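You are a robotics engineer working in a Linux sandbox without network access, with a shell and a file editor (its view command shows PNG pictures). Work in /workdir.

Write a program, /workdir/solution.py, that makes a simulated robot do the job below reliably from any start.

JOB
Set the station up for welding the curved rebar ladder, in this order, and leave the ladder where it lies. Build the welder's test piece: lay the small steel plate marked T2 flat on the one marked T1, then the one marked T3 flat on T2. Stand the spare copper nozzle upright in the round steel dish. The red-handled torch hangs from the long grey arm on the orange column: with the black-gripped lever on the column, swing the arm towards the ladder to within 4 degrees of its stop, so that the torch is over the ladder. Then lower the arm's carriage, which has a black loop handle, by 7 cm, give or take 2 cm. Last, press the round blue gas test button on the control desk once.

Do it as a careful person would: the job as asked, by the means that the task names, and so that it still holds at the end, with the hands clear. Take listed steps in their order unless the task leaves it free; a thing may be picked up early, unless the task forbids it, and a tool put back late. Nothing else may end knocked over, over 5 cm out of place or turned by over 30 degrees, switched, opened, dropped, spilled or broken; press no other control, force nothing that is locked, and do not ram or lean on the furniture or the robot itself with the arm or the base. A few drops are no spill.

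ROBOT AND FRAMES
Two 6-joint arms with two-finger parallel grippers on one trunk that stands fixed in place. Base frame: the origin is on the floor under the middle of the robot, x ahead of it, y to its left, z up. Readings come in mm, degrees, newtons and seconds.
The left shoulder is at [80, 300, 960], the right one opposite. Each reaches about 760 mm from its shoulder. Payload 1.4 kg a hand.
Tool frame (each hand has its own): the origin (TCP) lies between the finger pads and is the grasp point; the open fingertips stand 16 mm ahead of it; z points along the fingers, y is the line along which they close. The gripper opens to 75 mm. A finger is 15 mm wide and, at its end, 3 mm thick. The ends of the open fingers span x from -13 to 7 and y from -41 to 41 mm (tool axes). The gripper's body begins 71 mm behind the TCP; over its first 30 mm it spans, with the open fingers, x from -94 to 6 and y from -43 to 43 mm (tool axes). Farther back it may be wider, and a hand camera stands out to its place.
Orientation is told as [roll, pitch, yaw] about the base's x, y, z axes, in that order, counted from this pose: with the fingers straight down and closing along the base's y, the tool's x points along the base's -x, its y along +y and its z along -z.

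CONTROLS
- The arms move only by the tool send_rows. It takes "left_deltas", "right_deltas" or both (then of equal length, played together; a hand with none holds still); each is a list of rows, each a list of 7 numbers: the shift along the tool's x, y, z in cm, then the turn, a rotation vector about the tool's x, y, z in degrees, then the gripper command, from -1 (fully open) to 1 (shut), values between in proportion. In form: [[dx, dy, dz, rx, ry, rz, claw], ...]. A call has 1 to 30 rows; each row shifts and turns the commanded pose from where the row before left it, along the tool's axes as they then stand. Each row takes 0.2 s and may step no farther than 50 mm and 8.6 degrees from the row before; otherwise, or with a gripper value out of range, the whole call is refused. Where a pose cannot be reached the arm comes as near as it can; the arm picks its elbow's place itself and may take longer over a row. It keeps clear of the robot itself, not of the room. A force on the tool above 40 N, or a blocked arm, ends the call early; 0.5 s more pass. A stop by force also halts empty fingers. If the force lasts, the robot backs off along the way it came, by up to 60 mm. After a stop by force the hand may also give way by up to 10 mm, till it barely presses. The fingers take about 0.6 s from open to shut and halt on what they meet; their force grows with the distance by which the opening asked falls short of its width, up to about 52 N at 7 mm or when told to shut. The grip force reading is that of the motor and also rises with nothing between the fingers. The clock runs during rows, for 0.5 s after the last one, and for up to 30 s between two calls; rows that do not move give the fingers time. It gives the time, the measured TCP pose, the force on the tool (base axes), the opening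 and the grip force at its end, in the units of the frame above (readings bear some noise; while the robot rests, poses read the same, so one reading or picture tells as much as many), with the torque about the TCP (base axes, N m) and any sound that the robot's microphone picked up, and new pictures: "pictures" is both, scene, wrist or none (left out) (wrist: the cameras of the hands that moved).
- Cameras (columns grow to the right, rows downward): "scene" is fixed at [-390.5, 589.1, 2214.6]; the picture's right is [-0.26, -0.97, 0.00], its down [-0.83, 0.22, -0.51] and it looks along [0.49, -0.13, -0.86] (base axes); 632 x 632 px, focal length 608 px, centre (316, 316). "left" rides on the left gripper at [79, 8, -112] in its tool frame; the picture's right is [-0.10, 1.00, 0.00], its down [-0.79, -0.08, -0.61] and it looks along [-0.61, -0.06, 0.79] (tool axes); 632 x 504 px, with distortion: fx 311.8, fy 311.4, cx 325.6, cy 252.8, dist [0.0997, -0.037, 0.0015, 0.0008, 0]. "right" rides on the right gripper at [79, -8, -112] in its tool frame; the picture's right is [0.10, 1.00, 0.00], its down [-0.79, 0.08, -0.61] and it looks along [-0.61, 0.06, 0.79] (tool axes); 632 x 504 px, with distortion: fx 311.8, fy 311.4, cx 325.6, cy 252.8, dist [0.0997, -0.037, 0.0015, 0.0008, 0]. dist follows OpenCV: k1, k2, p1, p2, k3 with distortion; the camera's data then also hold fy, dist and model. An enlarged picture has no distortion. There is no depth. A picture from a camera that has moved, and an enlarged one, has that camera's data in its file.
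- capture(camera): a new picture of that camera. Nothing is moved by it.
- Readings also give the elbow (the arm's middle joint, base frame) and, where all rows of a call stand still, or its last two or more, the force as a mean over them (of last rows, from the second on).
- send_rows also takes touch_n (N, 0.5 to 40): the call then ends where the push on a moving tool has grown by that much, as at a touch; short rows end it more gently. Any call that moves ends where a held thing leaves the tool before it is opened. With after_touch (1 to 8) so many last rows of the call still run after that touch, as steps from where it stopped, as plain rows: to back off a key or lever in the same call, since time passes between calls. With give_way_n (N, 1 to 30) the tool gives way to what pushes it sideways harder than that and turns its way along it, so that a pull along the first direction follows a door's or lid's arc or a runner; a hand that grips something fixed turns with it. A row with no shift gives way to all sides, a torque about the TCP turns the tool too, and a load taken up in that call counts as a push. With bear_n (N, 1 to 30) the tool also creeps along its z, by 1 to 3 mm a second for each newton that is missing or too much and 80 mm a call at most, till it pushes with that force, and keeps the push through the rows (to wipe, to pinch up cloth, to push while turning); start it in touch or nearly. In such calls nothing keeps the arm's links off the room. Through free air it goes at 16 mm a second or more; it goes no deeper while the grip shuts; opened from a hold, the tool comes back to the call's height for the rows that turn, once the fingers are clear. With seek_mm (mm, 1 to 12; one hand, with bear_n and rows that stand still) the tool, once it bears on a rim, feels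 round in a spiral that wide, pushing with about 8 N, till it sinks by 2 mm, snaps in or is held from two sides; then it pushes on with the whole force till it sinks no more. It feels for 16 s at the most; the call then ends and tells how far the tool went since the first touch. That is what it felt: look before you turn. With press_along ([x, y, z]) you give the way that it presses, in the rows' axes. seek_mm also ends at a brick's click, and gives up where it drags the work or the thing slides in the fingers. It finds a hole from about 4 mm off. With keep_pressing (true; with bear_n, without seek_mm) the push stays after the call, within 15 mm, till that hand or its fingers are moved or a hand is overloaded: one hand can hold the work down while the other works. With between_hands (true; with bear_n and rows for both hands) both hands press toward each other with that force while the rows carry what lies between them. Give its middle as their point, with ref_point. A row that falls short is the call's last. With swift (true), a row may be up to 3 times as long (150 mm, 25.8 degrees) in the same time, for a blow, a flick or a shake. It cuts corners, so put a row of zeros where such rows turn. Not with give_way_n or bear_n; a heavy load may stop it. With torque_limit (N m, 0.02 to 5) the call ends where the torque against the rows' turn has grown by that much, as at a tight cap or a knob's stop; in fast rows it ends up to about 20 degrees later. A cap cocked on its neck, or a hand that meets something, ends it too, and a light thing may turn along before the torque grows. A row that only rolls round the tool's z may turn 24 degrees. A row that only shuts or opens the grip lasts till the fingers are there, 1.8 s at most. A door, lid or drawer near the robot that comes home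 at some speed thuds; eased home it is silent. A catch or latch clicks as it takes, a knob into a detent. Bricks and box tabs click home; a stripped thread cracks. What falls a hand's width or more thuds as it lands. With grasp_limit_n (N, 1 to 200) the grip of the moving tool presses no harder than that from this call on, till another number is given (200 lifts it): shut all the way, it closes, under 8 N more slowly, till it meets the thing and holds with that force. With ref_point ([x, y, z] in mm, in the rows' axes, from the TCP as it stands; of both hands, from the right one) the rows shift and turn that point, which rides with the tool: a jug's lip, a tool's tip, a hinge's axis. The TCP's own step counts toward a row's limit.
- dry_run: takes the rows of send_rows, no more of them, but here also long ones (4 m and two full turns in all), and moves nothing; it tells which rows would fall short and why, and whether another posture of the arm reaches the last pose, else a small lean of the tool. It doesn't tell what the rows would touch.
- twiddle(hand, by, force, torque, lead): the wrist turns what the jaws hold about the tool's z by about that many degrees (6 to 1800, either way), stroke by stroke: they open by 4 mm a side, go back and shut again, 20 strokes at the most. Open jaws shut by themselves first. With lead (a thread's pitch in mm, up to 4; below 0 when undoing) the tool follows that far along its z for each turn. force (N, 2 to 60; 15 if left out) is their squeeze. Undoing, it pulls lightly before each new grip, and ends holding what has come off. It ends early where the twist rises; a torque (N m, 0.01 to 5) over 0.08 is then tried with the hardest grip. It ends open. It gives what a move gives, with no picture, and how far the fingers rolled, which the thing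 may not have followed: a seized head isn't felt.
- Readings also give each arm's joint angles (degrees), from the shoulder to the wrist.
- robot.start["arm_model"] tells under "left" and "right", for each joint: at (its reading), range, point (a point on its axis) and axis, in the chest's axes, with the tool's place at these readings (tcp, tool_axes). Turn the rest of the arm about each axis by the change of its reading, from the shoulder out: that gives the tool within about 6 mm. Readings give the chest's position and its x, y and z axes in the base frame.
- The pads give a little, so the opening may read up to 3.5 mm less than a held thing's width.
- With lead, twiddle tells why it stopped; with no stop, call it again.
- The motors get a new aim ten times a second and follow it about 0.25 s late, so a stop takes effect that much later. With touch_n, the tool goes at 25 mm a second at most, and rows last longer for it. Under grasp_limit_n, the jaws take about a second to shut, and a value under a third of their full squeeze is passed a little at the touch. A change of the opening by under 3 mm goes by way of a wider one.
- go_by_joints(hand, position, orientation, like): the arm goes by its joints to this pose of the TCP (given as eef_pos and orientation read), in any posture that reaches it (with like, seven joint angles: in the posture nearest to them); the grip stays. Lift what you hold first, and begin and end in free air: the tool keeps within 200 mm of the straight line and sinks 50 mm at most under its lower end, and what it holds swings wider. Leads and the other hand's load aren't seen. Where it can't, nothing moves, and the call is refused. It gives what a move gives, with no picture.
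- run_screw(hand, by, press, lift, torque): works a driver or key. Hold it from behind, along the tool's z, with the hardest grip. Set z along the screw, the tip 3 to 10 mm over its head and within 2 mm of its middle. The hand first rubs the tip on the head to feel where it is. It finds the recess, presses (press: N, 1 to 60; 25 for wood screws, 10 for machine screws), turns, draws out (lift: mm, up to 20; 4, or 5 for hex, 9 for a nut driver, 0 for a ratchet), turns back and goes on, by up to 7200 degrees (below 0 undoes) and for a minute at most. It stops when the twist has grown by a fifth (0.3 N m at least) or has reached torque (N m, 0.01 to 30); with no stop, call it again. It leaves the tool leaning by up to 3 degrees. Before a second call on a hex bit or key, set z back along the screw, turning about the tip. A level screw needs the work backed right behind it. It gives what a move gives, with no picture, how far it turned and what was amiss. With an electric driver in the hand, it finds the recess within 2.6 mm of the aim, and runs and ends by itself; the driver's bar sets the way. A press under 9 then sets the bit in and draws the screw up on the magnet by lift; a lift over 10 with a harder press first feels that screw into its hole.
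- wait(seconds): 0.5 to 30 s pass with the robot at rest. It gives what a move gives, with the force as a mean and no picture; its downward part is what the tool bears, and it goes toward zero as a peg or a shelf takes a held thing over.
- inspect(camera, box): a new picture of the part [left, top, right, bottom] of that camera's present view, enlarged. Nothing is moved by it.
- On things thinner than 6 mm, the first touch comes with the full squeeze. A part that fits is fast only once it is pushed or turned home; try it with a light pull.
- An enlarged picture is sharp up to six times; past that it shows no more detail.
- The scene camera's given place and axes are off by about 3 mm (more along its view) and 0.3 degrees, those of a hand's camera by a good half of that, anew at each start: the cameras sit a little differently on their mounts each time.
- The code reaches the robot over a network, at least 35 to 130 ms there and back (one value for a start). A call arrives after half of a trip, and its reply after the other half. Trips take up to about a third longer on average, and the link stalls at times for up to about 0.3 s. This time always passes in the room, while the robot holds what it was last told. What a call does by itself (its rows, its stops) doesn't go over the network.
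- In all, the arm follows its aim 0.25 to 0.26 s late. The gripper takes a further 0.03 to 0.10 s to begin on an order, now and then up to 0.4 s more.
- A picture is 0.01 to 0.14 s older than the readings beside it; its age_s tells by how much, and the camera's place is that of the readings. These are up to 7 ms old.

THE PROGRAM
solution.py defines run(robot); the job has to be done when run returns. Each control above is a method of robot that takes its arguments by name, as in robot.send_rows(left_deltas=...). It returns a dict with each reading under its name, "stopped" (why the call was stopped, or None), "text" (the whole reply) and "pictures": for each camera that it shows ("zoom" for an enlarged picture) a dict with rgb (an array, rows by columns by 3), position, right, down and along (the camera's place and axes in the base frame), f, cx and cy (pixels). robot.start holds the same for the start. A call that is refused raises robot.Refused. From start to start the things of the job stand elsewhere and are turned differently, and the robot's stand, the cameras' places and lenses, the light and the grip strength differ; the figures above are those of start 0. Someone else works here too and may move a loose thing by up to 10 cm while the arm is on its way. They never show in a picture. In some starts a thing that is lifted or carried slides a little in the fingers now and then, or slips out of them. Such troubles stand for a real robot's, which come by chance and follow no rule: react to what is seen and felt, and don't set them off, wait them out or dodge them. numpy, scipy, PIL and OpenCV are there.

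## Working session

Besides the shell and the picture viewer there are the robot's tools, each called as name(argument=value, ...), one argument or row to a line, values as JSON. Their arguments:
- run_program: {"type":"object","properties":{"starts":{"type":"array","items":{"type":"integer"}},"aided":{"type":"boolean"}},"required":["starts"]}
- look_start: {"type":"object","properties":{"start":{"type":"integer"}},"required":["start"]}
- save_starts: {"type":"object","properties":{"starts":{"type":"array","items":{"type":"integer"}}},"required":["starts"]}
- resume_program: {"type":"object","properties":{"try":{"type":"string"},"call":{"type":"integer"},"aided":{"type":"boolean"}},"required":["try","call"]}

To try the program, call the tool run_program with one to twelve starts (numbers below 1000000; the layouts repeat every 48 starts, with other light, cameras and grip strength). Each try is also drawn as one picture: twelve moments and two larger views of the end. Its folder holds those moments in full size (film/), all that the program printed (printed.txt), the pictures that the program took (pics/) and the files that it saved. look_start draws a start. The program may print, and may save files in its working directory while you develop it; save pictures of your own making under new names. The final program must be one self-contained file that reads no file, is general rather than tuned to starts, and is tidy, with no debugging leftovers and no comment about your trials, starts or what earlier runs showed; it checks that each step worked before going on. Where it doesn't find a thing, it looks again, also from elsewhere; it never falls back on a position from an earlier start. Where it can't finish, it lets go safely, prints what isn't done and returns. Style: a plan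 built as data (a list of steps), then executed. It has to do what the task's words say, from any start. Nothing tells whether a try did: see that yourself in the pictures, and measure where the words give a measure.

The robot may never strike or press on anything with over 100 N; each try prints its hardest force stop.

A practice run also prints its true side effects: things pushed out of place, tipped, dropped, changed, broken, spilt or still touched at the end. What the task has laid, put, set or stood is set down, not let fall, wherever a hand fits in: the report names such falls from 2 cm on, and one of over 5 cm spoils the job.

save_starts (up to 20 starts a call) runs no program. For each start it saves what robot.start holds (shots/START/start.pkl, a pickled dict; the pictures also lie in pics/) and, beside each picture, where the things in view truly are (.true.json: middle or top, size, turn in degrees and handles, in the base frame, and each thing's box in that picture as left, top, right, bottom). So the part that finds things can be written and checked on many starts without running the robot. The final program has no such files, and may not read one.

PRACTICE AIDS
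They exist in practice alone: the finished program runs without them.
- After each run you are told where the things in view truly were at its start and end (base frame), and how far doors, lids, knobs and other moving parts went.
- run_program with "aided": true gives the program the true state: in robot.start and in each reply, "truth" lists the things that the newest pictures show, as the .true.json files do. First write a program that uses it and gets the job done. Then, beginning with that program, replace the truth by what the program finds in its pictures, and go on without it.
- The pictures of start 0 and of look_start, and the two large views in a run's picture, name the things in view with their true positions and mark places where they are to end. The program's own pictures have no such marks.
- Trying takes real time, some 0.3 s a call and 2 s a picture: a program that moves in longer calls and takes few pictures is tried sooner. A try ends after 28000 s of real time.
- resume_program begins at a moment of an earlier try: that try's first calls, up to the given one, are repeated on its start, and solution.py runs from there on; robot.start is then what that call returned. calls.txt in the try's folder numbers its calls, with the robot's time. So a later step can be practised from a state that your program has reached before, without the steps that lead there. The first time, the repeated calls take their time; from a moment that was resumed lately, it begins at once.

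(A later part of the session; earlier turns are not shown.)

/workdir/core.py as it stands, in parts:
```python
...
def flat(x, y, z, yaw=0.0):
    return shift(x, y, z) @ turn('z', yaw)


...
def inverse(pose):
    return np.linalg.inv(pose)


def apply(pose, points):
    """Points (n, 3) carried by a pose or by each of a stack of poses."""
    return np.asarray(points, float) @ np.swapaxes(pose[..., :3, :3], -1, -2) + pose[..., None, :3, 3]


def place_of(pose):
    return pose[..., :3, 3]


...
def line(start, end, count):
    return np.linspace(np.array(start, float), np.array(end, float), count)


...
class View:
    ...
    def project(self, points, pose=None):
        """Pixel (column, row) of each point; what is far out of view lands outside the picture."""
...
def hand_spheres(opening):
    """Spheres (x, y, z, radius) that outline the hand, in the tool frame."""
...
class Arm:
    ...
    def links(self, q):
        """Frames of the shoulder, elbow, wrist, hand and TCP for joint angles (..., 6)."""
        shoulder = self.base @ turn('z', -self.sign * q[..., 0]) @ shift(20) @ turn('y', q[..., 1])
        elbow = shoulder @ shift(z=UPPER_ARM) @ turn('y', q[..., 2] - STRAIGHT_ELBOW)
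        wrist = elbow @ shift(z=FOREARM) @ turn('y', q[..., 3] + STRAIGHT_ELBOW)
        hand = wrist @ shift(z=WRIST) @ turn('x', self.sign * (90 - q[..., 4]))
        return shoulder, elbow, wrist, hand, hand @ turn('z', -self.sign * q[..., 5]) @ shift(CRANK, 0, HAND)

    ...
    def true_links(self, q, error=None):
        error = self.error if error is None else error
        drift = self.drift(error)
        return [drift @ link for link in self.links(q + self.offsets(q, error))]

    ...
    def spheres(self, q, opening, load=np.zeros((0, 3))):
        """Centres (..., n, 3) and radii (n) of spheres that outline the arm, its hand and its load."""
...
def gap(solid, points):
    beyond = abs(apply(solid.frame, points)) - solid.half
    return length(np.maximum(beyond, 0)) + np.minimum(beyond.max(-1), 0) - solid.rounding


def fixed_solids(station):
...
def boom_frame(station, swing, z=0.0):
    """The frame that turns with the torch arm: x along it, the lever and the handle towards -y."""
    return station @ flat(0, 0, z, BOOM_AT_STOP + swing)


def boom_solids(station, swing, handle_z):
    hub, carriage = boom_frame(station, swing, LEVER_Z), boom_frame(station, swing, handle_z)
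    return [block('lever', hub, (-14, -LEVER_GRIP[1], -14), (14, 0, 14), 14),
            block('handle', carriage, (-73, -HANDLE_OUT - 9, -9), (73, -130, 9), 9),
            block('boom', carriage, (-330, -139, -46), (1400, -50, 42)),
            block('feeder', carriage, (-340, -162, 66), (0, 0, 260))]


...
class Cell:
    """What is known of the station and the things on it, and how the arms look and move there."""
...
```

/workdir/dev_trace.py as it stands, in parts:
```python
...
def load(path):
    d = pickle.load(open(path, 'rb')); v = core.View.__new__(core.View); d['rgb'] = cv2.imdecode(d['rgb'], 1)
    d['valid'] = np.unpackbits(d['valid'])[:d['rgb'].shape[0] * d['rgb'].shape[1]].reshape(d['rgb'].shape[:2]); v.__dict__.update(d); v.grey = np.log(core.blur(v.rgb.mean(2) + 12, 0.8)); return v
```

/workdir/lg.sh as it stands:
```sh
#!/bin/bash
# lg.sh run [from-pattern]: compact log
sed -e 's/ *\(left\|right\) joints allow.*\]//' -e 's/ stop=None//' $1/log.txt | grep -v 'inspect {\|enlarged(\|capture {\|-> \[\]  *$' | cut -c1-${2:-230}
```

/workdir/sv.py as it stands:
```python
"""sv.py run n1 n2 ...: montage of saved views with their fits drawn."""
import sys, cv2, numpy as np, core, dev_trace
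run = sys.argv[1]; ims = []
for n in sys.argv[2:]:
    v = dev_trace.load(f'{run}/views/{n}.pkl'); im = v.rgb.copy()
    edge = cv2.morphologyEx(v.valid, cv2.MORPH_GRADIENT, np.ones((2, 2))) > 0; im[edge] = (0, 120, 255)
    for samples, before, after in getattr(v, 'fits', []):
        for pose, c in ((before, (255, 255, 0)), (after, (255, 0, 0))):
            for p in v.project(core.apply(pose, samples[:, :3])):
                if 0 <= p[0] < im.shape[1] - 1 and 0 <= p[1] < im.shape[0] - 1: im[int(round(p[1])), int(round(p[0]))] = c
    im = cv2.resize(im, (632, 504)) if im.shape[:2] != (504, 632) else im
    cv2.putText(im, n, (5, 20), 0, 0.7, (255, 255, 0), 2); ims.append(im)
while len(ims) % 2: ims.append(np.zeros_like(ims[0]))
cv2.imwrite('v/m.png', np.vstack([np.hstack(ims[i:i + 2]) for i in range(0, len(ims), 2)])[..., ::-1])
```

```bash
cd /workdir && ./lg.sh runs/027_start28 200 | sed -n '30,62p;112,175p'; python3 - <<'E'
import pickle,numpy as np
np.set_printoptions(precision=1,suppress=True,linewidth=200)
for r in pickle.load(open('runs/027_start28/joints.pkl','rb')):
    if 22<=r[0]<=42 or 64<=r[0]<=80: print(r[0],r[1],'led',r[2],'aim',r[3],'q',r[4])
E
```

```text
 pick( T2 Move(12 right open=75.0 lean=48 at=[0.0, 3.0, 1.0] spot=None) ) {
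#21 t=37.0 right rows=2 pos=[468.8, -72.4, 1045.8] F=[2.7, 1.4, 1.7] w=75.3 g=0.0
#22 t=41.1 right rows=17 pos=[521.2, -55.6, 967.4] F=[2.8, 1.1, 0.4] w=75.3 g=0.1
#23 t=41.9 right rows=1 pos=[521.7, -55.1, 968.8] F=[0.1, 0.8, -1.5] w=75.3 g=0.0
  settle(right 3 ) -> None [1.1,0.3,1.1,0.2,0.1,0.2] calls=1 
   view(right ) -> view24  
   locate( right view24 ) -> True  
  view( right ) -> view24  
    fit view24 <531.2 -47.5 900.0 y-18 t0.0> -> Fit(<531.6 -46.3 899.3 y-19 t0.0> sup=0.98 shown=1.00) moved [0.1,1.3,-0.7,0.0,0.0,-0.2]
  home_in( right view24 T2 ) -> True  
#25 t=43.8 right rows=3 pos=[526.0, -47.2, 947.7] F=[1.8, -1.3, 2.2] w=75.3 g=0.0
  glide(right <530.2 -50.3 930.4 y-109 t132.0> ) -> None off[0.9,-0.8,3.5] 
#26 t=44.6 right rows=1 pos=[526.0, -46.8, 945.7] F=[0.6, -0.8, 2.0] w=75.3 g=0.1
#27 t=45.5 right rows=1 pos=[525.2, -46.7, 944.4] F=[-4.8, -2.4, 0.2] w=75.3 g=0.1
  settle(right 0.80 ) -> None [-0.1,-0.2,-0.3,0.1,-0.1,0.1] calls=2 
#28 t=46.5 right rows=2 pos=[529.2, -44.8, 938.3] F=[1.7, 0.6, 4.4] w=75.3 g=0.0
  glide(right <530.2 -50.3 917.4 y-109 t132.0> pace=8) -> None off[4.0,1.7,6.8] 
#29 t=47.4 right rows=1 pos=[529.4, -42.4, 938.1] F=[0.8, -0.3, 4.0] w=75.3 g=0.0
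#30 t=48.2 right rows=1 pos=[527.6, -42.2, 937.5] F=[4.2, 0.2, 3.4] w=75.3 g=0.1
#31 t=49.1 right rows=1 pos=[527.9, -43.2, 936.9] F=[4.8, 1.6, 5.6] w=75.3 g=0.0
#32 t=50.0 right rows=1 pos=[527.5, -43.7, 936.4] F=[0.8, -0.8, 4.5] w=75.3 g=0.0
#33 t=50.8 right rows=1 pos=[527.7, -45.0, 936.2] F=[4.5, 1.7, 5.7] w=75.3 g=0.1
#34 t=51.7 right rows=1 pos=[523.3, -49.8, 926.2] F=[-1.0, -0.4, 4.3] w=74.8 g=0.2
#35 t=52.5 right rows=1 pos=[523.0, -49.3, 926.6] F=[0.5, -1.1, 5.2] w=75.2 g=0.1
  settle(right 1.50 ) -> None [5.6,1.4,0.2,-0.0,1.1,0.3] calls=7 
#36 t=54.2 right rows=2 pos=[523.2, -49.4, 926.8] F=[1.0, -0.1, 5.7] w=69.4 g=54.3
#37 t=55.9 right rows=5 pos=[513.3, -58.2, 931.1] F=[-1.0, 0.0, -3.9] w=69.4 g=54.1
  glide(right <530.2 -50.3 927.4 y-109 t132.0> <528.8 -54.6 947.4 y-109 t132.0> pace=8) -> None off[-11.1,-7.9,-28.6] 
#38 t=56.7 right rows=1 pos=[513.8, -58.5, 940.0] F=[1.8, 0.6, -5.7] w=69.4 g=54.5
#39 t=57.8 right rows=1 pos=[518.4, -53.8, 954.5] F=[5.9, 1.4, -2.9] w=69.4 g=53.7
#40 t=58.6 right rows=1 pos=[521.0, -53.3, 958.2] F=[-1.7, 0.9, -5.3] w=69.4 g=54.0
#41 t=59.5 right rows=1 pos=[521.8, -51.3, 960.4] F=[-1.2, -0.1, -4.3] w=69.4 g=53.8
  settle(right 4 ) -> None [1.1,1.5,-0.7,-0.3,0.6,0.3] calls=4 
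 plan_move( T3 arr(180, 4, 4) arr(180,) ) -> Move(43 right open=75.0 lean=35 at=[-0.0, -7.0, 2.0] spot=<566.2 -140.2 900.0 y-75 t0.0>)  [12s]
 find( T3 right ) {
  park( left ) -> None  
#61 t=102.5 right rows=11 pos=[566.5, -204.9, 1060.9] F=[8.2, 2.9, 4.3] w=74.9 g=0.1
   view(right ) -> view62  
   locate( right view62 ) -> True  
  view( right ) -> view62  
  take_note( [T3] [view62 [652.9,-196.8,900.0] 150] ) -> [T3] T3<653.4 -196.3 900.0 y130 t0.0> 
 } find -> right  
 plan_move( T3 arr(180, 4, 4) arr(180,) ) -> Move(43 right open=75.0 lean=35 at=[-0.0, -7.0, 2.0] spot=<566.2 -140.2 900.0 y-75 t0.0>)  [12s]
 park( left ) -> None  
 pick( T3 Move(43 right open=75.0 lean=35 at=[-0.0, -7.0, 2.0] spot=<566.2 -140.2 900.0 y-75 t0.0>) ) {
#63 t=117.1 right rows=2 pos=[566.3, -205.7, 1060.3] F=[4.1, 2.4, 1.6] w=74.9 g=0.0
#64 t=121.4 right rows=18 pos=[641.6, -209.4, 997.7] F=[-14.0, -0.7, -5.1] w=74.9 g=0.0
#65 t=122.3 right rows=1 pos=[638.1, -209.9, 985.9] F=[-11.8, 0.1, -3.1] w=74.9 g=0.1
#66 t=123.1 right rows=1 pos=[634.8, -211.1, 963.7] F=[2.0, 0.9, 1.1] w=74.9 g=0.1
#67 t=123.9 right rows=1 pos=[632.9, -210.5, 972.1] F=[-5.5, -0.1, -2.9] w=74.9 g=0.1
  settle(right 3 ) -> None [1.4,0.5,0.5,-0.2,0.2,0.2] calls=3 
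   view(right ) -> view68  
   locate( right view68 ) -> True  
  view( right ) -> view68  
    fit view68 <653.4 -196.3 900.0 y-50 t0.0> -> Fit(<654.7 -195.3 898.7 y-50 t0.0> sup=1.00 shown=1.00) moved [0.1,1.6,-1.3,0.0,0.0,-0.1]
  home_in( right view68 T3 ) -> True  
#69 t=125.8 right rows=3 pos=[648.5, -201.8, 952.6] F=[-8.0, -1.2, -0.7] w=74.9 g=0.0
  glide(right <646.8 -201.9 931.6 y-140 t145.0> ) -> None off[1.7,-0.3,6.5] 
#70 t=126.8 right rows=1 pos=[646.2, -201.9, 940.1] F=[-4.8, -0.9, -1.6] w=74.9 g=0.1
#71 t=127.7 right rows=1 pos=[646.5, -201.3, 946.3] F=[11.0, 0.7, 1.4] w=74.9 g=0.0
  settle(right 0.80 ) -> None [-0.1,0.5,-0.6,-0.1,0.0,-0.1] calls=2 
#72 t=128.8 right rows=2 pos=[645.2, -201.4, 934.9] F=[12.9, 1.0, 2.5] w=74.9 g=0.1
  glide(right <646.8 -201.9 918.6 y-140 t145.0> pace=8) -> None off[-1.6,0.1,2.2] 
#73 t=129.6 right rows=1 pos=[646.8, -201.8, 931.5] F=[-1.1, -0.3, 0.7] w=74.9 g=0.0
  settle(right 1.50 ) -> None [0.8,-0.2,0.9,0.0,0.0,0.2] calls=1 
#74 t=130.9 right rows=2 pos=[645.3, -201.7, 931.5] F=[-6.7, -0.5, 0.6] w=68.9 g=53.7
  glide(right <646.8 -201.9 928.6 y-140 t145.0> <644.2 -204.1 949.5 y-140 t145.0> pace=8) RAISED Trouble('the right hand cannot reach along its way')
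 pick( T3 Move(43 right open=75.0 lean=35 at=[-0.0, -7.0, 2.0] spot=<566.2 -140.2 900.0 y-75 t0.0>) ) RAISED Trouble('the right hand cannot reach along its way')
put_on( T3 T2 ) RAISED Trouble('the right hand cannot reach along its way')
recover( ) {
 put_aside( ) {
  best_goal( arr(480, 4, 4) arr(480,) ) -> <386.1 -220.1 900.0 y-75 t0.0>  
  carry( <386.1 -220.1 900.0 y-75 t0.0> ) {
#75 t=134.1 right rows=23 pos=[580.5, -210.8, 995.0] F=[-1.8, 0.0, -0.4] w=0.1 g=41.7 stop=stopped in row 8 (right hand): the held thing left the tool; the commanded pose is now the measured one | sto
#76 go_by_joints {'hand': 'right', 'position': [580.5, -210.8, 995.0], 'orientation': [-6.1, -39.0, 45.6], 'like': [6.4, 34.4, 0.0, 61.8, 48.3, 71.7, -31.1]}
  carry( <386.1 -220.1 900.0 y-75 t0.0> ) RAISED Trouble('the right arm was stopped: stopped in row 8 (right hand): the held thing left the tool; the commanded pose is now the measured one')
 put_aside( ) RAISED Trouble('the right arm was stopped: stopped in row 8 (right hand): the held thing left the tool; the commanded pose is now the measured one')
#77 t=135.8 right rows=1 pos=[580.2, -210.8, 995.3] F=[-1.9, -0.7, -1.1] w=0.1 g=41.9
#78 t=138.3 right rows=9 pos=[556.0, -230.8, 1088.7] F=[-10.7, -0.3, -7.7] w=0.1 g=41.7
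 glide(right <583.0 -210.9 987.6 y-140 t144.4> <558.2 -231.3 1077.3 y-140 t144.4> ) -> None off[0.5,0.7,-1.6] 
#79 t=139.7 right rows=2 pos=[556.2, -230.6, 1083.1] F=[7.4, 0.9, 5.6] w=74.6 g=0.2
} recover -> None  
put_on( T3 T2 ) {
 find( T3 ) {
  park( left ) -> None  
#80 t=143.2 right rows=13 pos=[525.5, -215.8, 1043.1] F=[5.8, -0.2, 3.2] w=74.6 g=0.1
   view(right ) -> view81  
   locate( right view81 ) -> True  
  view( right ) -> view81  
  take_note( [T3] [view81 [591.3,-204.3,900.0] 150] ) -> [T3] T3<633.2 -200.2 900.0 y130 t0.0> [2s]
 } find -> right  [3s]
 plan_move( T3 arr(180, 4, 4) arr(180,) ) -> Move(17 right open=66.0 lean=54 at=[5.0, 0.0, 2.0] spot=None)  
 find( T2 right ) {
  park( left ) -> None  
#82 t=153.6 right rows=25 pos=[595.2, -122.5, 1054.6] F=[-5.5, -2.0, -1.6] w=74.6 g=0.0
   view(right ) -> view83  
   locate( right view83 ) -> True  
22 right led [ 19.8  28.7  80.4  31.5  54.3 -43.3] aim [ 20.   29.1  80.1  31.7  54.5 -43. ] q [ 20.1  29.2  80.3  31.6  54.9 -42.7]
23 right led [ 19.8  28.6  80.   31.5  54.1 -43.4] aim [ 20.   29.1  80.1  31.7  54.5 -43. ] q [ 20.1  29.2  80.3  31.4  54.7 -42.8]
25 right led [ 21.1  31.4  83.4  25.5  55.6 -41.5] aim [ 21.   31.1  83.2  25.8  55.5 -41.6] q [ 20.9  30.8  83.   26.   55.4 -41.9]
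26 right led [ 21.1  31.6  83.5  25.4  55.7 -41.4] aim [ 21.   31.1  83.2  25.8  55.5 -41.6] q [ 20.9  30.9  83.5  25.3  55.4 -41.9]
27 right led [ 21.2  31.7  83.5  25.7  55.7 -41.2] aim [ 21.   31.1  83.2  25.8  55.5 -41.6] q [ 20.9  31.   83.5  25.5  55.5 -41.4]
28 right led [ 21.2  32.4  85.5  22.9  55.7 -41.2] aim [ 21.   31.7  85.2  23.1  55.5 -41.6] q [ 21.   31.6  84.5  22.7  55.4 -41.3]
29 right led [ 21.2  32.6  85.9  23.6  55.8 -41.6] aim [ 21.   31.7  85.2  23.1  55.5 -41.6] q [ 21.   31.6  84.9  21.7  54.7 -41.4]
30 right led [ 21.   32.7  86.3  24.2  56.3 -41.8] aim [ 21.   31.7  85.2  23.1  55.5 -41.6] q [ 21.   31.5  85.2  21.8  54.4 -41.3]
31 right led [ 20.8  32.8  86.6  24.6  57.  -41.8] aim [ 21.   31.7  85.2  23.1  55.5 -41.6] q [ 20.9  31.5  85.2  21.9  54.5 -41.2]
32 right led [ 20.8  32.9  86.8  25.1  57.5 -42. ] aim [ 21.   31.7  85.2  23.1  55.5 -41.6] q [ 20.9  31.4  85.5  21.7  54.5 -41.1]
33 right led [ 20.8  33.   87.   25.6  58.1 -42.2] aim [ 21.   31.7  85.2  23.1  55.5 -41.6] q [ 20.7  31.4  85.5  21.7  54.5 -41.1]
34 right led [ 21.   33.2  87.1  26.   58.6 -42.3] aim [ 21.   31.7  85.2  23.1  55.5 -41.6] q [ 21.   31.8  85.5  23.9  56.4 -41.8]
35 right led [ 21.1  33.   86.8  25.6  58.  -42.2] aim [ 21.   31.7  85.2  23.1  55.5 -41.6] q [ 21.   31.8  85.6  23.8  56.3 -41.9]
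36 right led [ 21.1  33.   86.8  25.6  58.  -42.2] aim [ 21.   31.7  85.2  23.1  55.5 -41.6] q [ 21.   31.7  85.7  23.6  56.3 -41.8]
37 right led [ 20.6  30.3  82.3  31.8  57.4 -42.7] aim [ 20.6  29.8  81.2  29.3  55.3 -42. ] q [ 20.7  31.4  83.   30.9  57.  -42.7]
38 right led [ 20.6  28.9  81.2  30.6  56.3 -41.9] aim [ 20.6  29.8  81.2  29.3  55.3 -42. ] q [ 20.7  30.9  82.   32.1  57.  -42.4]
39 right led [ 20.8  28.1  80.4  29.5  55.3 -41.9] aim [ 20.6  29.8  81.2  29.3  55.3 -42. ] q [ 20.8  30.   81.4  31.   56.4 -42.1]
40 right led [ 20.6  28.1  80.   28.8  54.6 -41.9] aim [ 20.6  29.8  81.2  29.3  55.3 -42. ] q [ 20.6  29.9  81.   30.6  55.9 -42.1]
41 right led [ 20.6  28.1  79.8  28.3  54.3 -41.9] aim [ 20.6  29.8  81.2  29.3  55.3 -42. ] q [ 20.7  29.9  80.8  30.3  55.6 -42. ]
64 right led [  5.9  53.7  29.1  58.7  71.8 -31.8] aim [  5.9  54.8  30.7  60.   71.8 -31.8] q [  6.2  52.9  30.3  58.   72.6 -32.2]
65 right led [  5.7  54.7  30.6  59.5  71.5 -31.5] aim [  5.9  54.8  30.7  60.   71.8 -31.8] q [  5.9  54.3  29.4  59.5  71.9 -31.7]
66 right led [  5.7  55.2  31.   59.9  71.6 -31.6] aim [  5.9  54.8  30.7  60.   71.8 -31.8] q [  5.8  55.5  31.2  59.4  71.7 -31.7]
67 right led [  5.9  53.7  30.8  60.2  71.7 -31.7] aim [  5.9  54.8  30.7  60.   71.8 -31.8] q [  5.9  54.7  30.9  60.1  71.7 -31.7]
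69 right led [  6.7  58.6  29.   56.7  71.9 -30.9] aim [  6.6  58.9  29.4  57.   71.9 -31.2] q [  6.6  58.4  29.2  56.8  71.9 -31.2]
70 right led [  6.7  59.   29.7  56.9  71.9 -30.9] aim [  6.6  58.9  29.4  57.   71.9 -31.2] q [  6.6  59.1  30.1  56.6  71.9 -31.2]
71 right led [  6.7  58.   29.3  57.   71.8 -30.9] aim [  6.6  58.9  29.4  57.   71.9 -31.2] q [  6.7  58.7  29.7  56.9  71.9 -31.2]
72 right led [  6.7  55.7  36.8  51.8  71.8 -30.9] aim [  6.6  56.7  36.5  52.   71.9 -31.2] q [  6.7  56.6  36.2  52.6  71.9 -31.2]
73 right led [  6.6  56.6  36.6  51.5  71.8 -30.8] aim [  6.6  56.7  36.5  52.   71.9 -31.2] q [  6.6  56.6  37.   51.6  71.9 -31. ]
74 right led [  6.6  56.6  36.6  51.5  71.8 -30.8] aim [  6.6  56.7  36.5  52.   71.9 -31.2] q [  6.6  56.3  37.5  51.6  71.8 -30.9]
76 right led [  6.4  34.4  61.8  48.3  71.7 -31.1] aim [  6.4  34.4  61.8  48.3  71.7 -31.1] q [  6.4  34.4  61.6  48.5  71.7 -31.2]
77 right led [  6.4  34.4  61.3  48.8  71.7 -31.4] aim [  6.4  34.4  61.6  48.5  71.7 -31.2] q [  6.4  34.4  61.6  48.5  71.7 -31.2]
78 right led [  4.   38.4  31.8  75.2  70.3 -33.4] aim [  4.1  38.   32.2  74.9  70.6 -33.2] q [  4.3  37.7  33.3  74.1  70.7 -33.2]
79 right led [  4.   38.4  31.8  75.2  70.3 -33.4] aim [  4.1  38.   32.2  74.9  70.6 -33.2] q [  4.3  38.3  33.3  74.4  70.7 -33.1]
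80 right led [10.9 31.1 51.1 67.9 90.8 -2.1] aim [10.8 31.6 50.7 68.1 90.6 -2.3] q [10.7 31.8 51.1 68.1 90.6 -2.5]
```

```bash
cd /workdir && cat > t30.py <<'E'
import pickle,sys,re,numpy as np,core
from core import *
np.set_printoptions(precision=1,suppress=True,linewidth=200)
class R:
    class Refused(Exception): pass
    def __init__(s,S): s.start=pickle.load(open(f'shots/{S}/start.pkl','rb'))
    def go_by_joints(s,**k): raise s.Refused()
for run,S,ns in [('runs/027_start27',27,range(236,246)),('runs/027_start18',18,range(198,204)),('runs/023_start1',1,range(286,292)),('runs/027_start28',28,range(190,197))]:
    cell=Cell(R(S)); log=open(run+'/log.txt').read()
    m=re.search(r'read_swing\(<(\S+) (\S+) \S+ y(\S+)',log); st=flat(float(m[1]),float(m[2]),0,float(m[3]))
    cell.station=st; arm=cell.arms[0]; print(run, m.groups())
    sol=fixed_solids(st)+boom_solids(st,0,1255)
    for r in pickle.load(open(run+'/joints.pkl','rb')):
        if r[0] in ns:
            c,rad=arm.spheres(r[4],r[5]); out=[]
            for s in sol:
                g=gap(s,c)-rad; k=g.argmin()
                if g[k]<45 and s.name!='lever': out.append(f'{s.name} {g[k]:.0f} (k={k-len(c)} r={rad[k]})')
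            L=arm.true_links(r[4])
            print(r[0],r[4],'elbow',place_of(L[1]),'wrist',place_of(L[2]),'hand',place_of(L[3]),out)
E
python3 t30.py
```

```text
runs/027_start27 ('473.3', '856.0', '0')
236 [-57.9  33.4  62.8  54.7  48.8  34. ] elbow [ 147.7  440.  1180.4] wrist [ 280.5  651.8 1213.6] hand [ 299.6  682.2 1149. ] ['handle 40 (k=-8 r=46.0)']
237 [-58.6  34.3  61.1  56.9  47.9  31.8] elbow [ 147.7  444.  1178.1] wrist [ 277.8  657.  1214.8] hand [ 295.7  686.3 1149.3] ['handle 40 (k=-8 r=46.0)']
238 [-59.3  35.7  58.5  60.2  46.9  29.1] elbow [ 148.7  449.6 1174.4] wrist [ 275.7  663.4 1216.3] hand [ 292.   690.9 1149.6] ['handle 39 (k=-8 r=46.0)']
239 [-59.4  37.6  55.1  63.4  46.4  27.8] elbow [ 152.   455.8 1169.2] wrist [ 278.   668.8 1217.6] hand [ 293.2  694.6 1150. ] ['handle 35 (k=-8 r=46.0)']
240 [-59.6  39.3  52.3  66.   45.4  26.5] elbow [ 154.5  461.4 1164.3] wrist [ 279.3  674.1 1217.4] hand [ 293.6  698.3 1149.1] ['handle 32 (k=-8 r=46.0)']
241 [-59.3  39.9  51.7  66.3  45.   27.4] elbow [ 156.5  462.7 1162.5] wrist [ 282.4  674.7 1215.7] hand [ 296.6  698.6 1147.2] ['handle 30 (k=-8 r=46.0)', 'boom 44 (k=-8 r=46.0)']
242 [-59.3  39.9  51.7  66.3  45.   27.5] elbow [ 156.5  462.7 1162.5] wrist [ 282.4  674.7 1215.7] hand [ 296.6  698.6 1147.2] ['handle 30 (k=-8 r=46.0)', 'boom 44 (k=-8 r=46.0)']
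243 [-63.3  41.7  39.4  82.1  44.   21.1] elbow [ 147.7  474.7 1157.1] wrist [ 252.3  682.6 1254.3] hand [ 261.9  701.7 1183.5] ['boom 39 (k=-10 r=36.0)']
245 [-34.9   5.   61.4  79.6  94.4 -90.9] elbow [  95.1  324.5 1223. ] wrist [ 259.5  439.2 1376.1] hand [ 293.4  462.9 1314.8] []
runs/027_start18 ('470.5', '857.7', '0')
198 [-59.9  37.9  54.7  64.7  44.4  23.9] elbow [ 151.4  457.8 1168.3] wrist [ 275.5  671.9 1217.1] hand [ 289.8  696.6 1149. ] ['handle 34 (k=-8 r=46.0)']
199 [-59.7  38.3  54.5  64.7  44.   24.7] elbow [ 152.6  458.7 1167.2] wrist [ 277.6  672.5 1215.1] hand [ 291.9  697.  1146.9] ['handle 33 (k=-8 r=46.0)']
200 [-59.7  38.3  54.5  64.7  44.   24.1] elbow [ 152.6  458.7 1167.2] wrist [ 277.6  672.5 1215.1] hand [ 291.9  697.  1146.9] ['handle 33 (k=-8 r=46.0)']
201 [-64.5  39.5  43.2  79.2  42.9  17.4] elbow [ 140.9  469.8 1163.7] wrist [ 242.2  682.3 1254.4] hand [ 252.1  703.  1184.1] ['boom 41 (k=-10 r=36.0)']
203 [-34.8   3.   64.   77.9  94.2 -92.9] elbow [  87.8  319.5 1223.6] wrist [ 253.7  434.8 1374.6] hand [ 288.6  459.1 1314.1] []
runs/023_start1 ('466.4', '863.2', '-1')
286 [-61.8  39.4  50.8  65.7  43.1  26.9] elbow [ 148.6  465.4 1164. ] wrist [ 264.5  681.5 1223.1] hand [ 278.8  708.1 1155.7] ['handle 35 (k=-8 r=46.0)']
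287 [-61.6  40.2  50.2  66.4  42.   27.7] elbow [ 150.6  467.6 1161.6] wrist [ 267.3  683.5 1219.9] hand [ 281.1  709.1 1152. ] ['handle 33 (k=-8 r=46.0)']
288 [-61.6  40.1  50.6  65.9  42.2  27.6] elbow [ 150.4  467.3 1161.9] wrist [ 267.3  683.4 1218.9] hand [ 281.2  709.2 1151.1] ['handle 34 (k=-8 r=46.0)']
289 [-66.4  42.4  37.6  81.6  41.1  21.2] elbow [ 139.3  481.6 1155. ] wrist [ 231.7  693.1 1256.6] hand [ 241.   714.5 1186.5] ['boom 35 (k=-23 r=10.0)']
291 [-36.1   5.   60.   78.3  93.8 -87. ] elbow [  94.8  325.4 1223. ] wrist [ 253.7  441.3 1380.9] hand [ 289.4  467.4 1321.7] []
runs/027_start28 ('281.0', '860.0', '-0')
190 [-69.   -2.3  97.   56.8  81.7   2.3] elbow [  63.3  308.8 1223.8] wrist [ 152.5  541.3 1263.5] hand [ 165.2  574.2 1198.6] []
191 [-70.2  -5.8  89.7  68.   81.5   1.8] elbow [  57.6  293.7 1222.6] wrist [ 138.   516.9 1308.3] hand [ 149.8  549.7 1243.2] []
193 [-49.8 -18.   86.7  79.7  98.4 -89.4] elbow [  20.2  253.  1211.1] wrist [ 153.4  410.7 1356. ] hand [ 178.4  440.2 1293. ] []
195 [-37.5 -32.5  92.8  81.2 108.4 -82. ] elbow [ -36.8  225.8 1182.7] wrist [ 108.5  337.3 1356.2] hand [ 145.   365.3 1298.3] []
```

```bash
cd /workdir && python3 sv.py runs/027_start27 246 249 272 275; grep -n "read_swing\|read_handle" runs/027_start27/log.txt | cut -c1-120
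```

```text
578:  read_swing(<473.3 856.0 0.0 y0 t0.0> view215 ) -> 25.71  
587:  read_handle(<473.3 856.0 0.0 y0 t0.0> view218 25.71 ) -> 1248.63  
643:  read_swing(<473.3 856.0 0.0 y0 t0.0> view246 ) -> -0.55  
652:  read_handle(<473.3 856.0 0.0 y0 t0.0> view249 -0.55 ) -> 1253.97  
702:  read_swing(<473.3 856.0 0.0 y0 t0.0> view272 ) -> -0.67  
711:  read_handle(<473.3 856.0 0.0 y0 t0.0> view275 -0.67 ) -> 1187.08  
```

View /workdir/v/m.png

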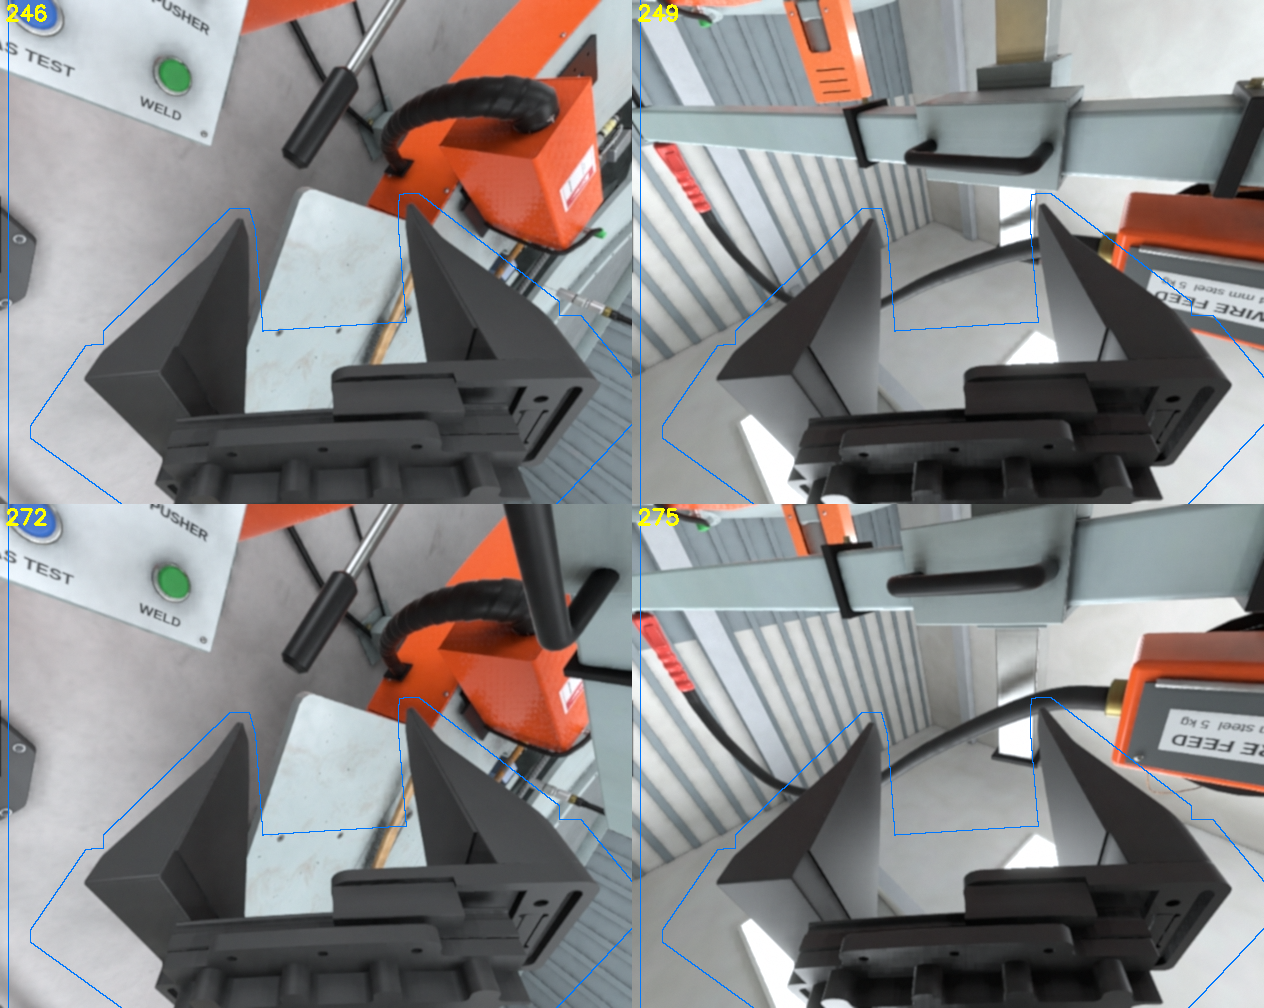

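View /workdir/runs/027_start27/film/10_493s.png

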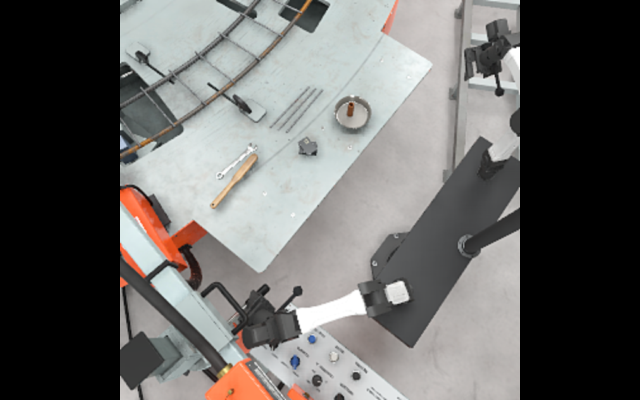

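```bash
cd /workdir && cat > t31.py <<'E'
import sys,cv2,numpy as np,dev_trace,itertools
from core import *
st=flat(473.3,856,0,0.15); ims=[]
for n,sw,hz in [(218,25,1257),(249,0,1257),(275,0,1189),(215,25,1257)]:
    v=dev_trace.load(f'runs/027_start27/views/{n}.pkl'); im=cv2.resize(v.rgb,None,fx=1.3,fy=1.3)
    for s in boom_solids(st,sw,hz):
        h=s.half+s.rounding; F=inverse(s.frame)
        C=np.array(list(itertools.product((-1,1),repeat=3)))
        for a,b in itertools.combinations(C,2):
            if abs(a-b).sum()==2:
                for p in v.project(apply(F,line(a*h,b*h,150)))*1.3:
                    if 0<=p[0]<im.shape[1]-1 and 0<=p[1]<im.shape[0]-1: im[int(p[1]),int(p[0])]=(0,255,0) if s.name=='feeder' else (255,255,0)
    ims.append(im)
cv2.imwrite('v/m.png',np.vstack([np.hstack(ims[:2]),np.hstack(ims[2:])])[...,::-1])
E
python3 t31.py; grep -n "torch" shots/27/*.json shots/27/pics/*true.json 2>/dev/null | head -3 | cut -c1-300; ls shots/27 shots/27/pics
```

```text
shots/27/pics/000_left.true.json:1:{"time_s": 0.0, "things": [{"name": "steel test coupon", "centre": [730.0, 233.0, 905.0], "size": [70.0, 45.0, 10.0], "yaw": 62.0, "tilt": 0, "foot_top_z": [900.0, 910.0]}, {"name": "steel test coupon", "centre": [674.0, 76.0, 905.0], "size": [70.0, 45.0, 10.0], "y
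shots/27/pics/000_right.true.json:1:{"time_s": 0.0, "things": [{"name": "steel test coupon", "centre": [730.0, 233.0, 905.0], "size": [70.0, 45.0, 10.0], "yaw": 62.0, "tilt": 0, "foot_top_z": [900.0, 910.0]}, {"name": "steel test coupon", "centre": [674.0, 76.0, 905.0], "size": [70.0, 45.0, 10.0], "
shots/27/pics/000_scene.true.json:1:{"time_s": 0.0, "things": [{"name": "steel test coupon", "centre": [730.0, 233.0, 905.0], "size": [70.0, 45.0, 10.0], "yaw": 62.0, "tilt": 0, "foot_top_z": [900.0, 910.0], "box": [224, 255, 257, 282]}, {"name": "steel test coupon", "centre": [674.0, 76.0, 905.0], 
shots/27:
pics
start.pkl

shots/27/pics:
000_left.json
000_left.png
000_left.true.json
000_right.json
000_right.png
000_right.true.json
000_scene.json
000_scene.png
000_scene.true.json
```

View /workdir/v/m.png

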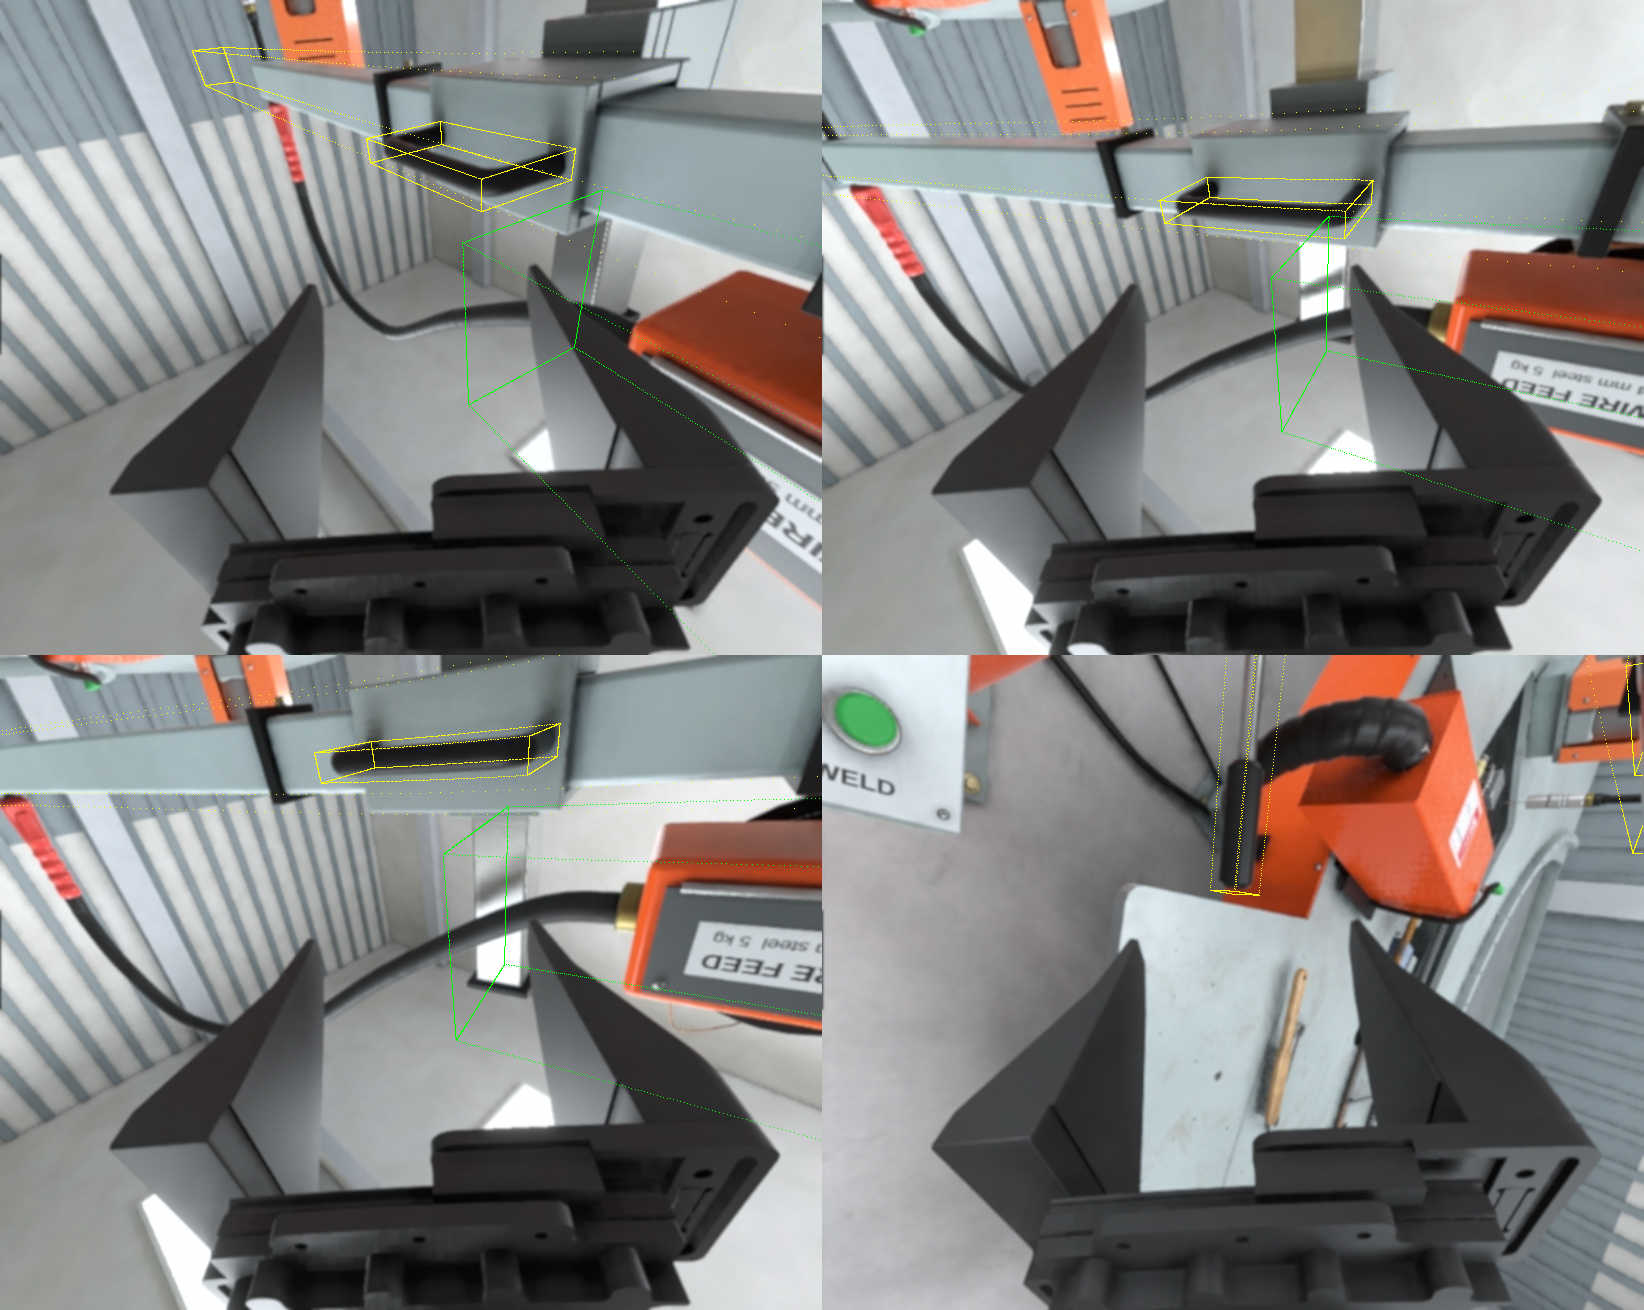

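```bash
cd /workdir && cat > t32.py <<'E'
import sys,cv2,numpy as np,dev_trace,itertools
from core import *
st=flat(473.3,856,0,0.15)
V=[(dev_trace.load(f'runs/027_start27/views/{n}.pkl'),boom_frame(st,sw,hz)) for n,sw,hz in [(218,25,1257),(249,0,1257),(275,0,1189)]]
P={'near bottom':[(487,254),(491.5,234.6),(500.8,176)],'far bottom':[(569,207.7),(498.5,193),(511.5,129)],
 'handle right corner':[(378,141),(395,170),(404,73)],'carriage box bottom right':[(453,64),(436,95),(443,12)],'collar bottom':[(None),(607,85),None]}
for k,px in P.items():
    if any(p is None for p in px): continue
    r=least_squares(lambda p:np.concatenate([v.project(apply(F,[p]))[0]-q for (v,F),q in zip(V,px)]),[-100,-150,60.])
    print(k,r.x.round(),r.fun.round(1))
E
python3 t32.py; python3 - <<'E'
import cv2,dev_trace,numpy as np
ims=[cv2.resize(dev_trace.load(f'runs/027_start27/views/{n}.pkl').rgb[0:380,330:632],None,fx=2,fy=2,interpolation=cv2.INTER_CUBIC) for n in (218,249,275)]
cv2.imwrite('v/m.png',np.hstack(ims)[...,::-1])
E
```

```text
near bottom [-144. -141.   83.] [ 1.4  3.2 -4.2  2.9  0.8 -5.3]
far bottom [-145.  -48.   73.] [-0.4 -0.6  0.1 -1.3  0.7  1.7]
handle right corner [ -66. -188.   -1.] [-0.8  1.5  3.4 -3.5 -2.5  1.2]
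carriage box bottom right [ -77. -127.  -40.] [ 3.9  3.4 -3.6  7.2 -1.6 -8.5]
```

```bash
cd /workdir && cat > t33.py <<'E'
import pickle,sys,re,glob,numpy as np,core
from core import *
np.set_printoptions(precision=1,suppress=True,linewidth=200)
class R:
    class Refused(Exception): pass
    def __init__(s,S): s.start=pickle.load(open(f'shots/{S}/start.pkl','rb'))
    def go_by_joints(s,**k): raise s.Refused()
cell=Cell(R(0)); rows=[]
for run in sorted(glob.glob('runs/02[237]_*')):
    log=open(run+'/log.txt').read(); lean={int(n) for n in re.findall(r'#(\d+) .*leant',log)}
    last={}
    for n,side,led,aim,q,op,grip,na,pace in pickle.load(open(run+'/joints.pkl','rb')):
        arm=cell.arms[side=='right']; n0,q0=last.get(side,(0,q)); last[side]=(n,q)
        Q=line(q0,q,30); L=arm.links(Q); S=hand_spheres(op)
        c=apply(inverse(L[1])@L[4],S[:,:3]); d=np.hypot(np.hypot(c[...,0],c[...,1]),np.maximum(c[...,2]-252,0))-S[:,3]
        i,k=np.unravel_index(d.argmin(),d.shape)
        rows.append((d.min(),run,n,side,Q[i],S[k],c[i,k],any(m in lean for m in (n,n-1) if m>n0)))
rows.sort(key=lambda r:r[0])
for r in rows[:45]: print(f'{r[0]:.0f}',*r[1:])
print([ (round(r[0]),r[1],r[2]) for r in rows if r[-1]])
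E
python3 t33.py
```

```text
51 runs/027_start28 168 left [  9.2 -32.8 142.7 -80.3 171.9 -67.3] [  66.   26. -140.    5.] [ 37.4  42.  256.1] False
51 runs/027_start28 172 left [  9.2 -32.8 142.7 -80.3 171.9 -67.3] [  66.   26. -140.    5.] [ 37.4  42.  256.1] False
51 runs/022_start7 328 left [ -2.2  10.5 102.1 -70.2 172.  -41.2] [ -44.    0. -135.   33.] [-65.2  31.3 295.5] False
51 runs/022_start7 331 left [ -2.2  10.5 102.1 -70.2 172.  -41.2] [ -44.    0. -135.   33.] [-65.2  31.3 295.5] False
51 runs/022_start3 131 left [-17.9   5.2 110.7 -82.7 171.9 -54.3] [ -44.    0. -135.   33.] [-73.1  31.3 280.4] False
51 runs/022_start3 135 left [-17.9   5.2 110.7 -82.7 171.9 -54.3] [ -44.    0. -135.   33.] [-73.1  31.3 280.4] False
52 runs/023_start1 264 left [  3.7   9.8 102.5 -76.1 171.3 -42.2] [ -44.    0. -135.   33.] [-69.7  31.2 288.8] False
52 runs/023_start1 267 left [  3.7   9.8 102.5 -76.1 171.3 -42.2] [ -44.    0. -135.   33.] [-69.7  31.2 288.8] False
52 runs/023_start8 157 left [  1.2   6.4 103.8 -56.  170.8 -29.8] [ -44.    0. -135.   33.] [-53.1  31.2 310.7] False
52 runs/023_start8 160 left [  1.2   6.4 103.8 -56.  170.8 -29.8] [ -44.    0. -135.   33.] [-53.1  31.2 310.7] False
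54 runs/022_start9 158 left [ 52.2  15.9  92.9 -37.3 167.2 -19.6] [ -44.    0. -135.   33.] [-32.3  30.8 326.4] False
54 runs/022_start9 161 left [ 52.2  15.9  92.9 -37.3 167.2 -19.6] [ -44.    0. -135.   33.] [-32.3  30.8 326.4] False
54 runs/023_start11 201 left [ 52.5  22.5  82.3 -35.3 166.  -18.3] [ -44.    0. -135.   33.] [-29.9  30.7 328.1] False
54 runs/023_start11 204 left [ 52.5  22.5  82.3 -35.3 166.  -18.3] [ -44.    0. -135.   33.] [-29.9  30.7 328.1] False
56 runs/022_start9 125 left [ 51.   26.4  75.1 -24.1 162.3 -12.9] [ -44.    0. -135.   33.] [-15.   30.1 334.4] False
56 runs/022_start9 128 left [ 51.   26.4  75.1 -24.1 162.3 -12.9] [ -44.    0. -135.   33.] [-15.   30.1 334.4] False
57 runs/023_start11 169 left [ 51.2  37.1  58.5 -20.9 161.1 -12.9] [ -44.    0. -135.   33.] [-10.5  29.9 335.7] False
57 runs/023_start11 172 left [ 51.2  37.1  58.5 -20.9 161.1 -12.9] [ -44.    0. -135.   33.] [-10.5  29.9 335.7] False
58 runs/022_start6 337 left [-16.3 -31.6 129.3 -20.1 157.4  -9.9] [ -44.    0. -135.   33.] [ -9.5  29.2 337.8] False
58 runs/022_start6 340 left [-16.3 -31.6 129.3 -20.1 157.4  -9.9] [ -44.    0. -135.   33.] [ -9.5  29.2 337.8] False
58 runs/023_start12 790 left [-17.3 -34.4 131.2 -25.6 156.5 -15.5] [ -44.    0. -135.   33.] [-17.7  29.  336.9] False
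58 runs/023_start12 793 left [-17.3 -34.4 131.2 -25.6 156.5 -15.5] [ -44.    0. -135.   33.] [-17.7  29.  336.9] False
63 runs/022_start9 162 left [ 27.7  27.1  63.4   3.4 145.8  92.2] [ -44.    0. -135.   33.] [ 27.   26.1 339.8] False
63 runs/022_start9 163 left [ 27.4  27.   62.8   3.9 145.6  92.2] [ -44.    0. -135.   33.] [ 27.8  26.1 339.7] False
64 runs/023_start8 193 left [-21.6   8.2  88.7  -8.7 142.9 -91. ] [ -44.    0. -135.   33.] [  8.2  25.2 344.8] False
64 runs/023_start8 194 left [-21.6   8.2  88.7  -8.7 142.9 -91. ] [ -44.    0. -135.   33.] [  8.2  25.2 344.8] False
64 runs/023_start1 289 left [-66.4  42.4  37.6  81.6  41.1  21.2] [ -44.    0. -135.   33.] [ 94.3 -23.8 243.4] False
64 runs/023_start1 291 left [-66.4  42.4  37.6  81.6  41.1  21.2] [ -44.    0. -135.   33.] [ 94.3 -23.8 243.4] True
64 runs/022_start9 164 left [ 22.3  37.6  45.6   9.5 140.6  92.2] [ -44.    0. -135.   33.] [ 37.1  24.4 338.6] False
64 runs/022_start1 104 right [  8.4  54.7  30.7  68.7  40.  -56.8] [ -44.    0. -135.   33.] [ 93.4  24.2 264.6] False
64 runs/022_start1 105 right [  8.4  54.7  30.7  68.7  40.  -56.8] [ -44.    0. -135.   33.] [ 93.4  24.2 264.6] False
64 runs/022_start1 106 right [  8.5  54.7  31.2  68.4  40.  -56.7] [ -44.    0. -135.   33.] [ 93.3  24.2 265.1] False
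64 runs/022_start1 107 right [  8.6  54.6  32.   68.   40.  -56.8] [ -44.    0. -135.   33.] [ 93.2  24.2 265.7] False
64 runs/022_start1 108 right [  8.7  54.3  33.5  67.3  40.  -56.8] [ -44.    0. -135.   33.] [ 93.1  24.2 266.9] False
64 runs/022_start1 109 right [  8.7  54.2  33.5  67.2  40.  -56.8] [ -44.    0. -135.   33.] [ 93.   24.2 267. ] False
64 runs/022_start1 110 right [  8.7  53.8  34.3  66.7  40.  -56.7] [ -44.    0. -135.   33.] [ 92.9  24.2 267.9] False
64 runs/022_start1 114 right [  8.7  53.8  34.3  66.7  40.  -56.7] [ -44.    0. -135.   33.] [ 92.9  24.2 267.9] False
64 runs/022_start1 111 right [  8.7  53.8  34.3  66.7  40.  -56.7] [ -44.    0. -135.   33.] [ 92.9  24.2 267.9] False
64 runs/022_start1 112 right [  8.7  53.8  34.3  66.7  40.  -56.7] [ -44.    0. -135.   33.] [ 92.9  24.2 267.9] False
64 runs/022_start1 113 right [  8.7  53.8  34.3  66.7  40.  -56.7] [ -44.    0. -135.   33.] [ 92.9  24.2 267.9] False
64 runs/022_start1 115 right [  8.8  53.8  34.3  66.7  40.  -56.7] [ -44.    0. -135.   33.] [ 92.9  24.2 267.9] False
64 runs/022_start1 116 right [  8.8  53.8  34.3  66.7  40.  -56.7] [ -44.    0. -135.   33.] [ 92.9  24.2 267.9] False
64 runs/022_start1 117 right [  8.8  53.8  34.3  66.7  40.  -56.7] [ -44.    0. -135.   33.] [ 92.9  24.2 267.9] False
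64 runs/022_start9 165 left [ 22.2  38.1  44.6  11.1 140.4  93.3] [ -44.    0. -135.   33.] [ 39.5  24.3 337.6] False
64 runs/022_start9 166 left [ 22.2  38.1  44.6  11.1 140.4  93.3] [ -44.    0. -135.   33.] [ 39.5  24.3 337.6] False
[(64, 'runs/023_start1', 291), (64, 'runs/023_start10', 168), (65, 'runs/027_start27', 243), (65, 'runs/027_start27', 245), (65, 'runs/027_start18', 203), (65, 'runs/023_start18', 201)]
```

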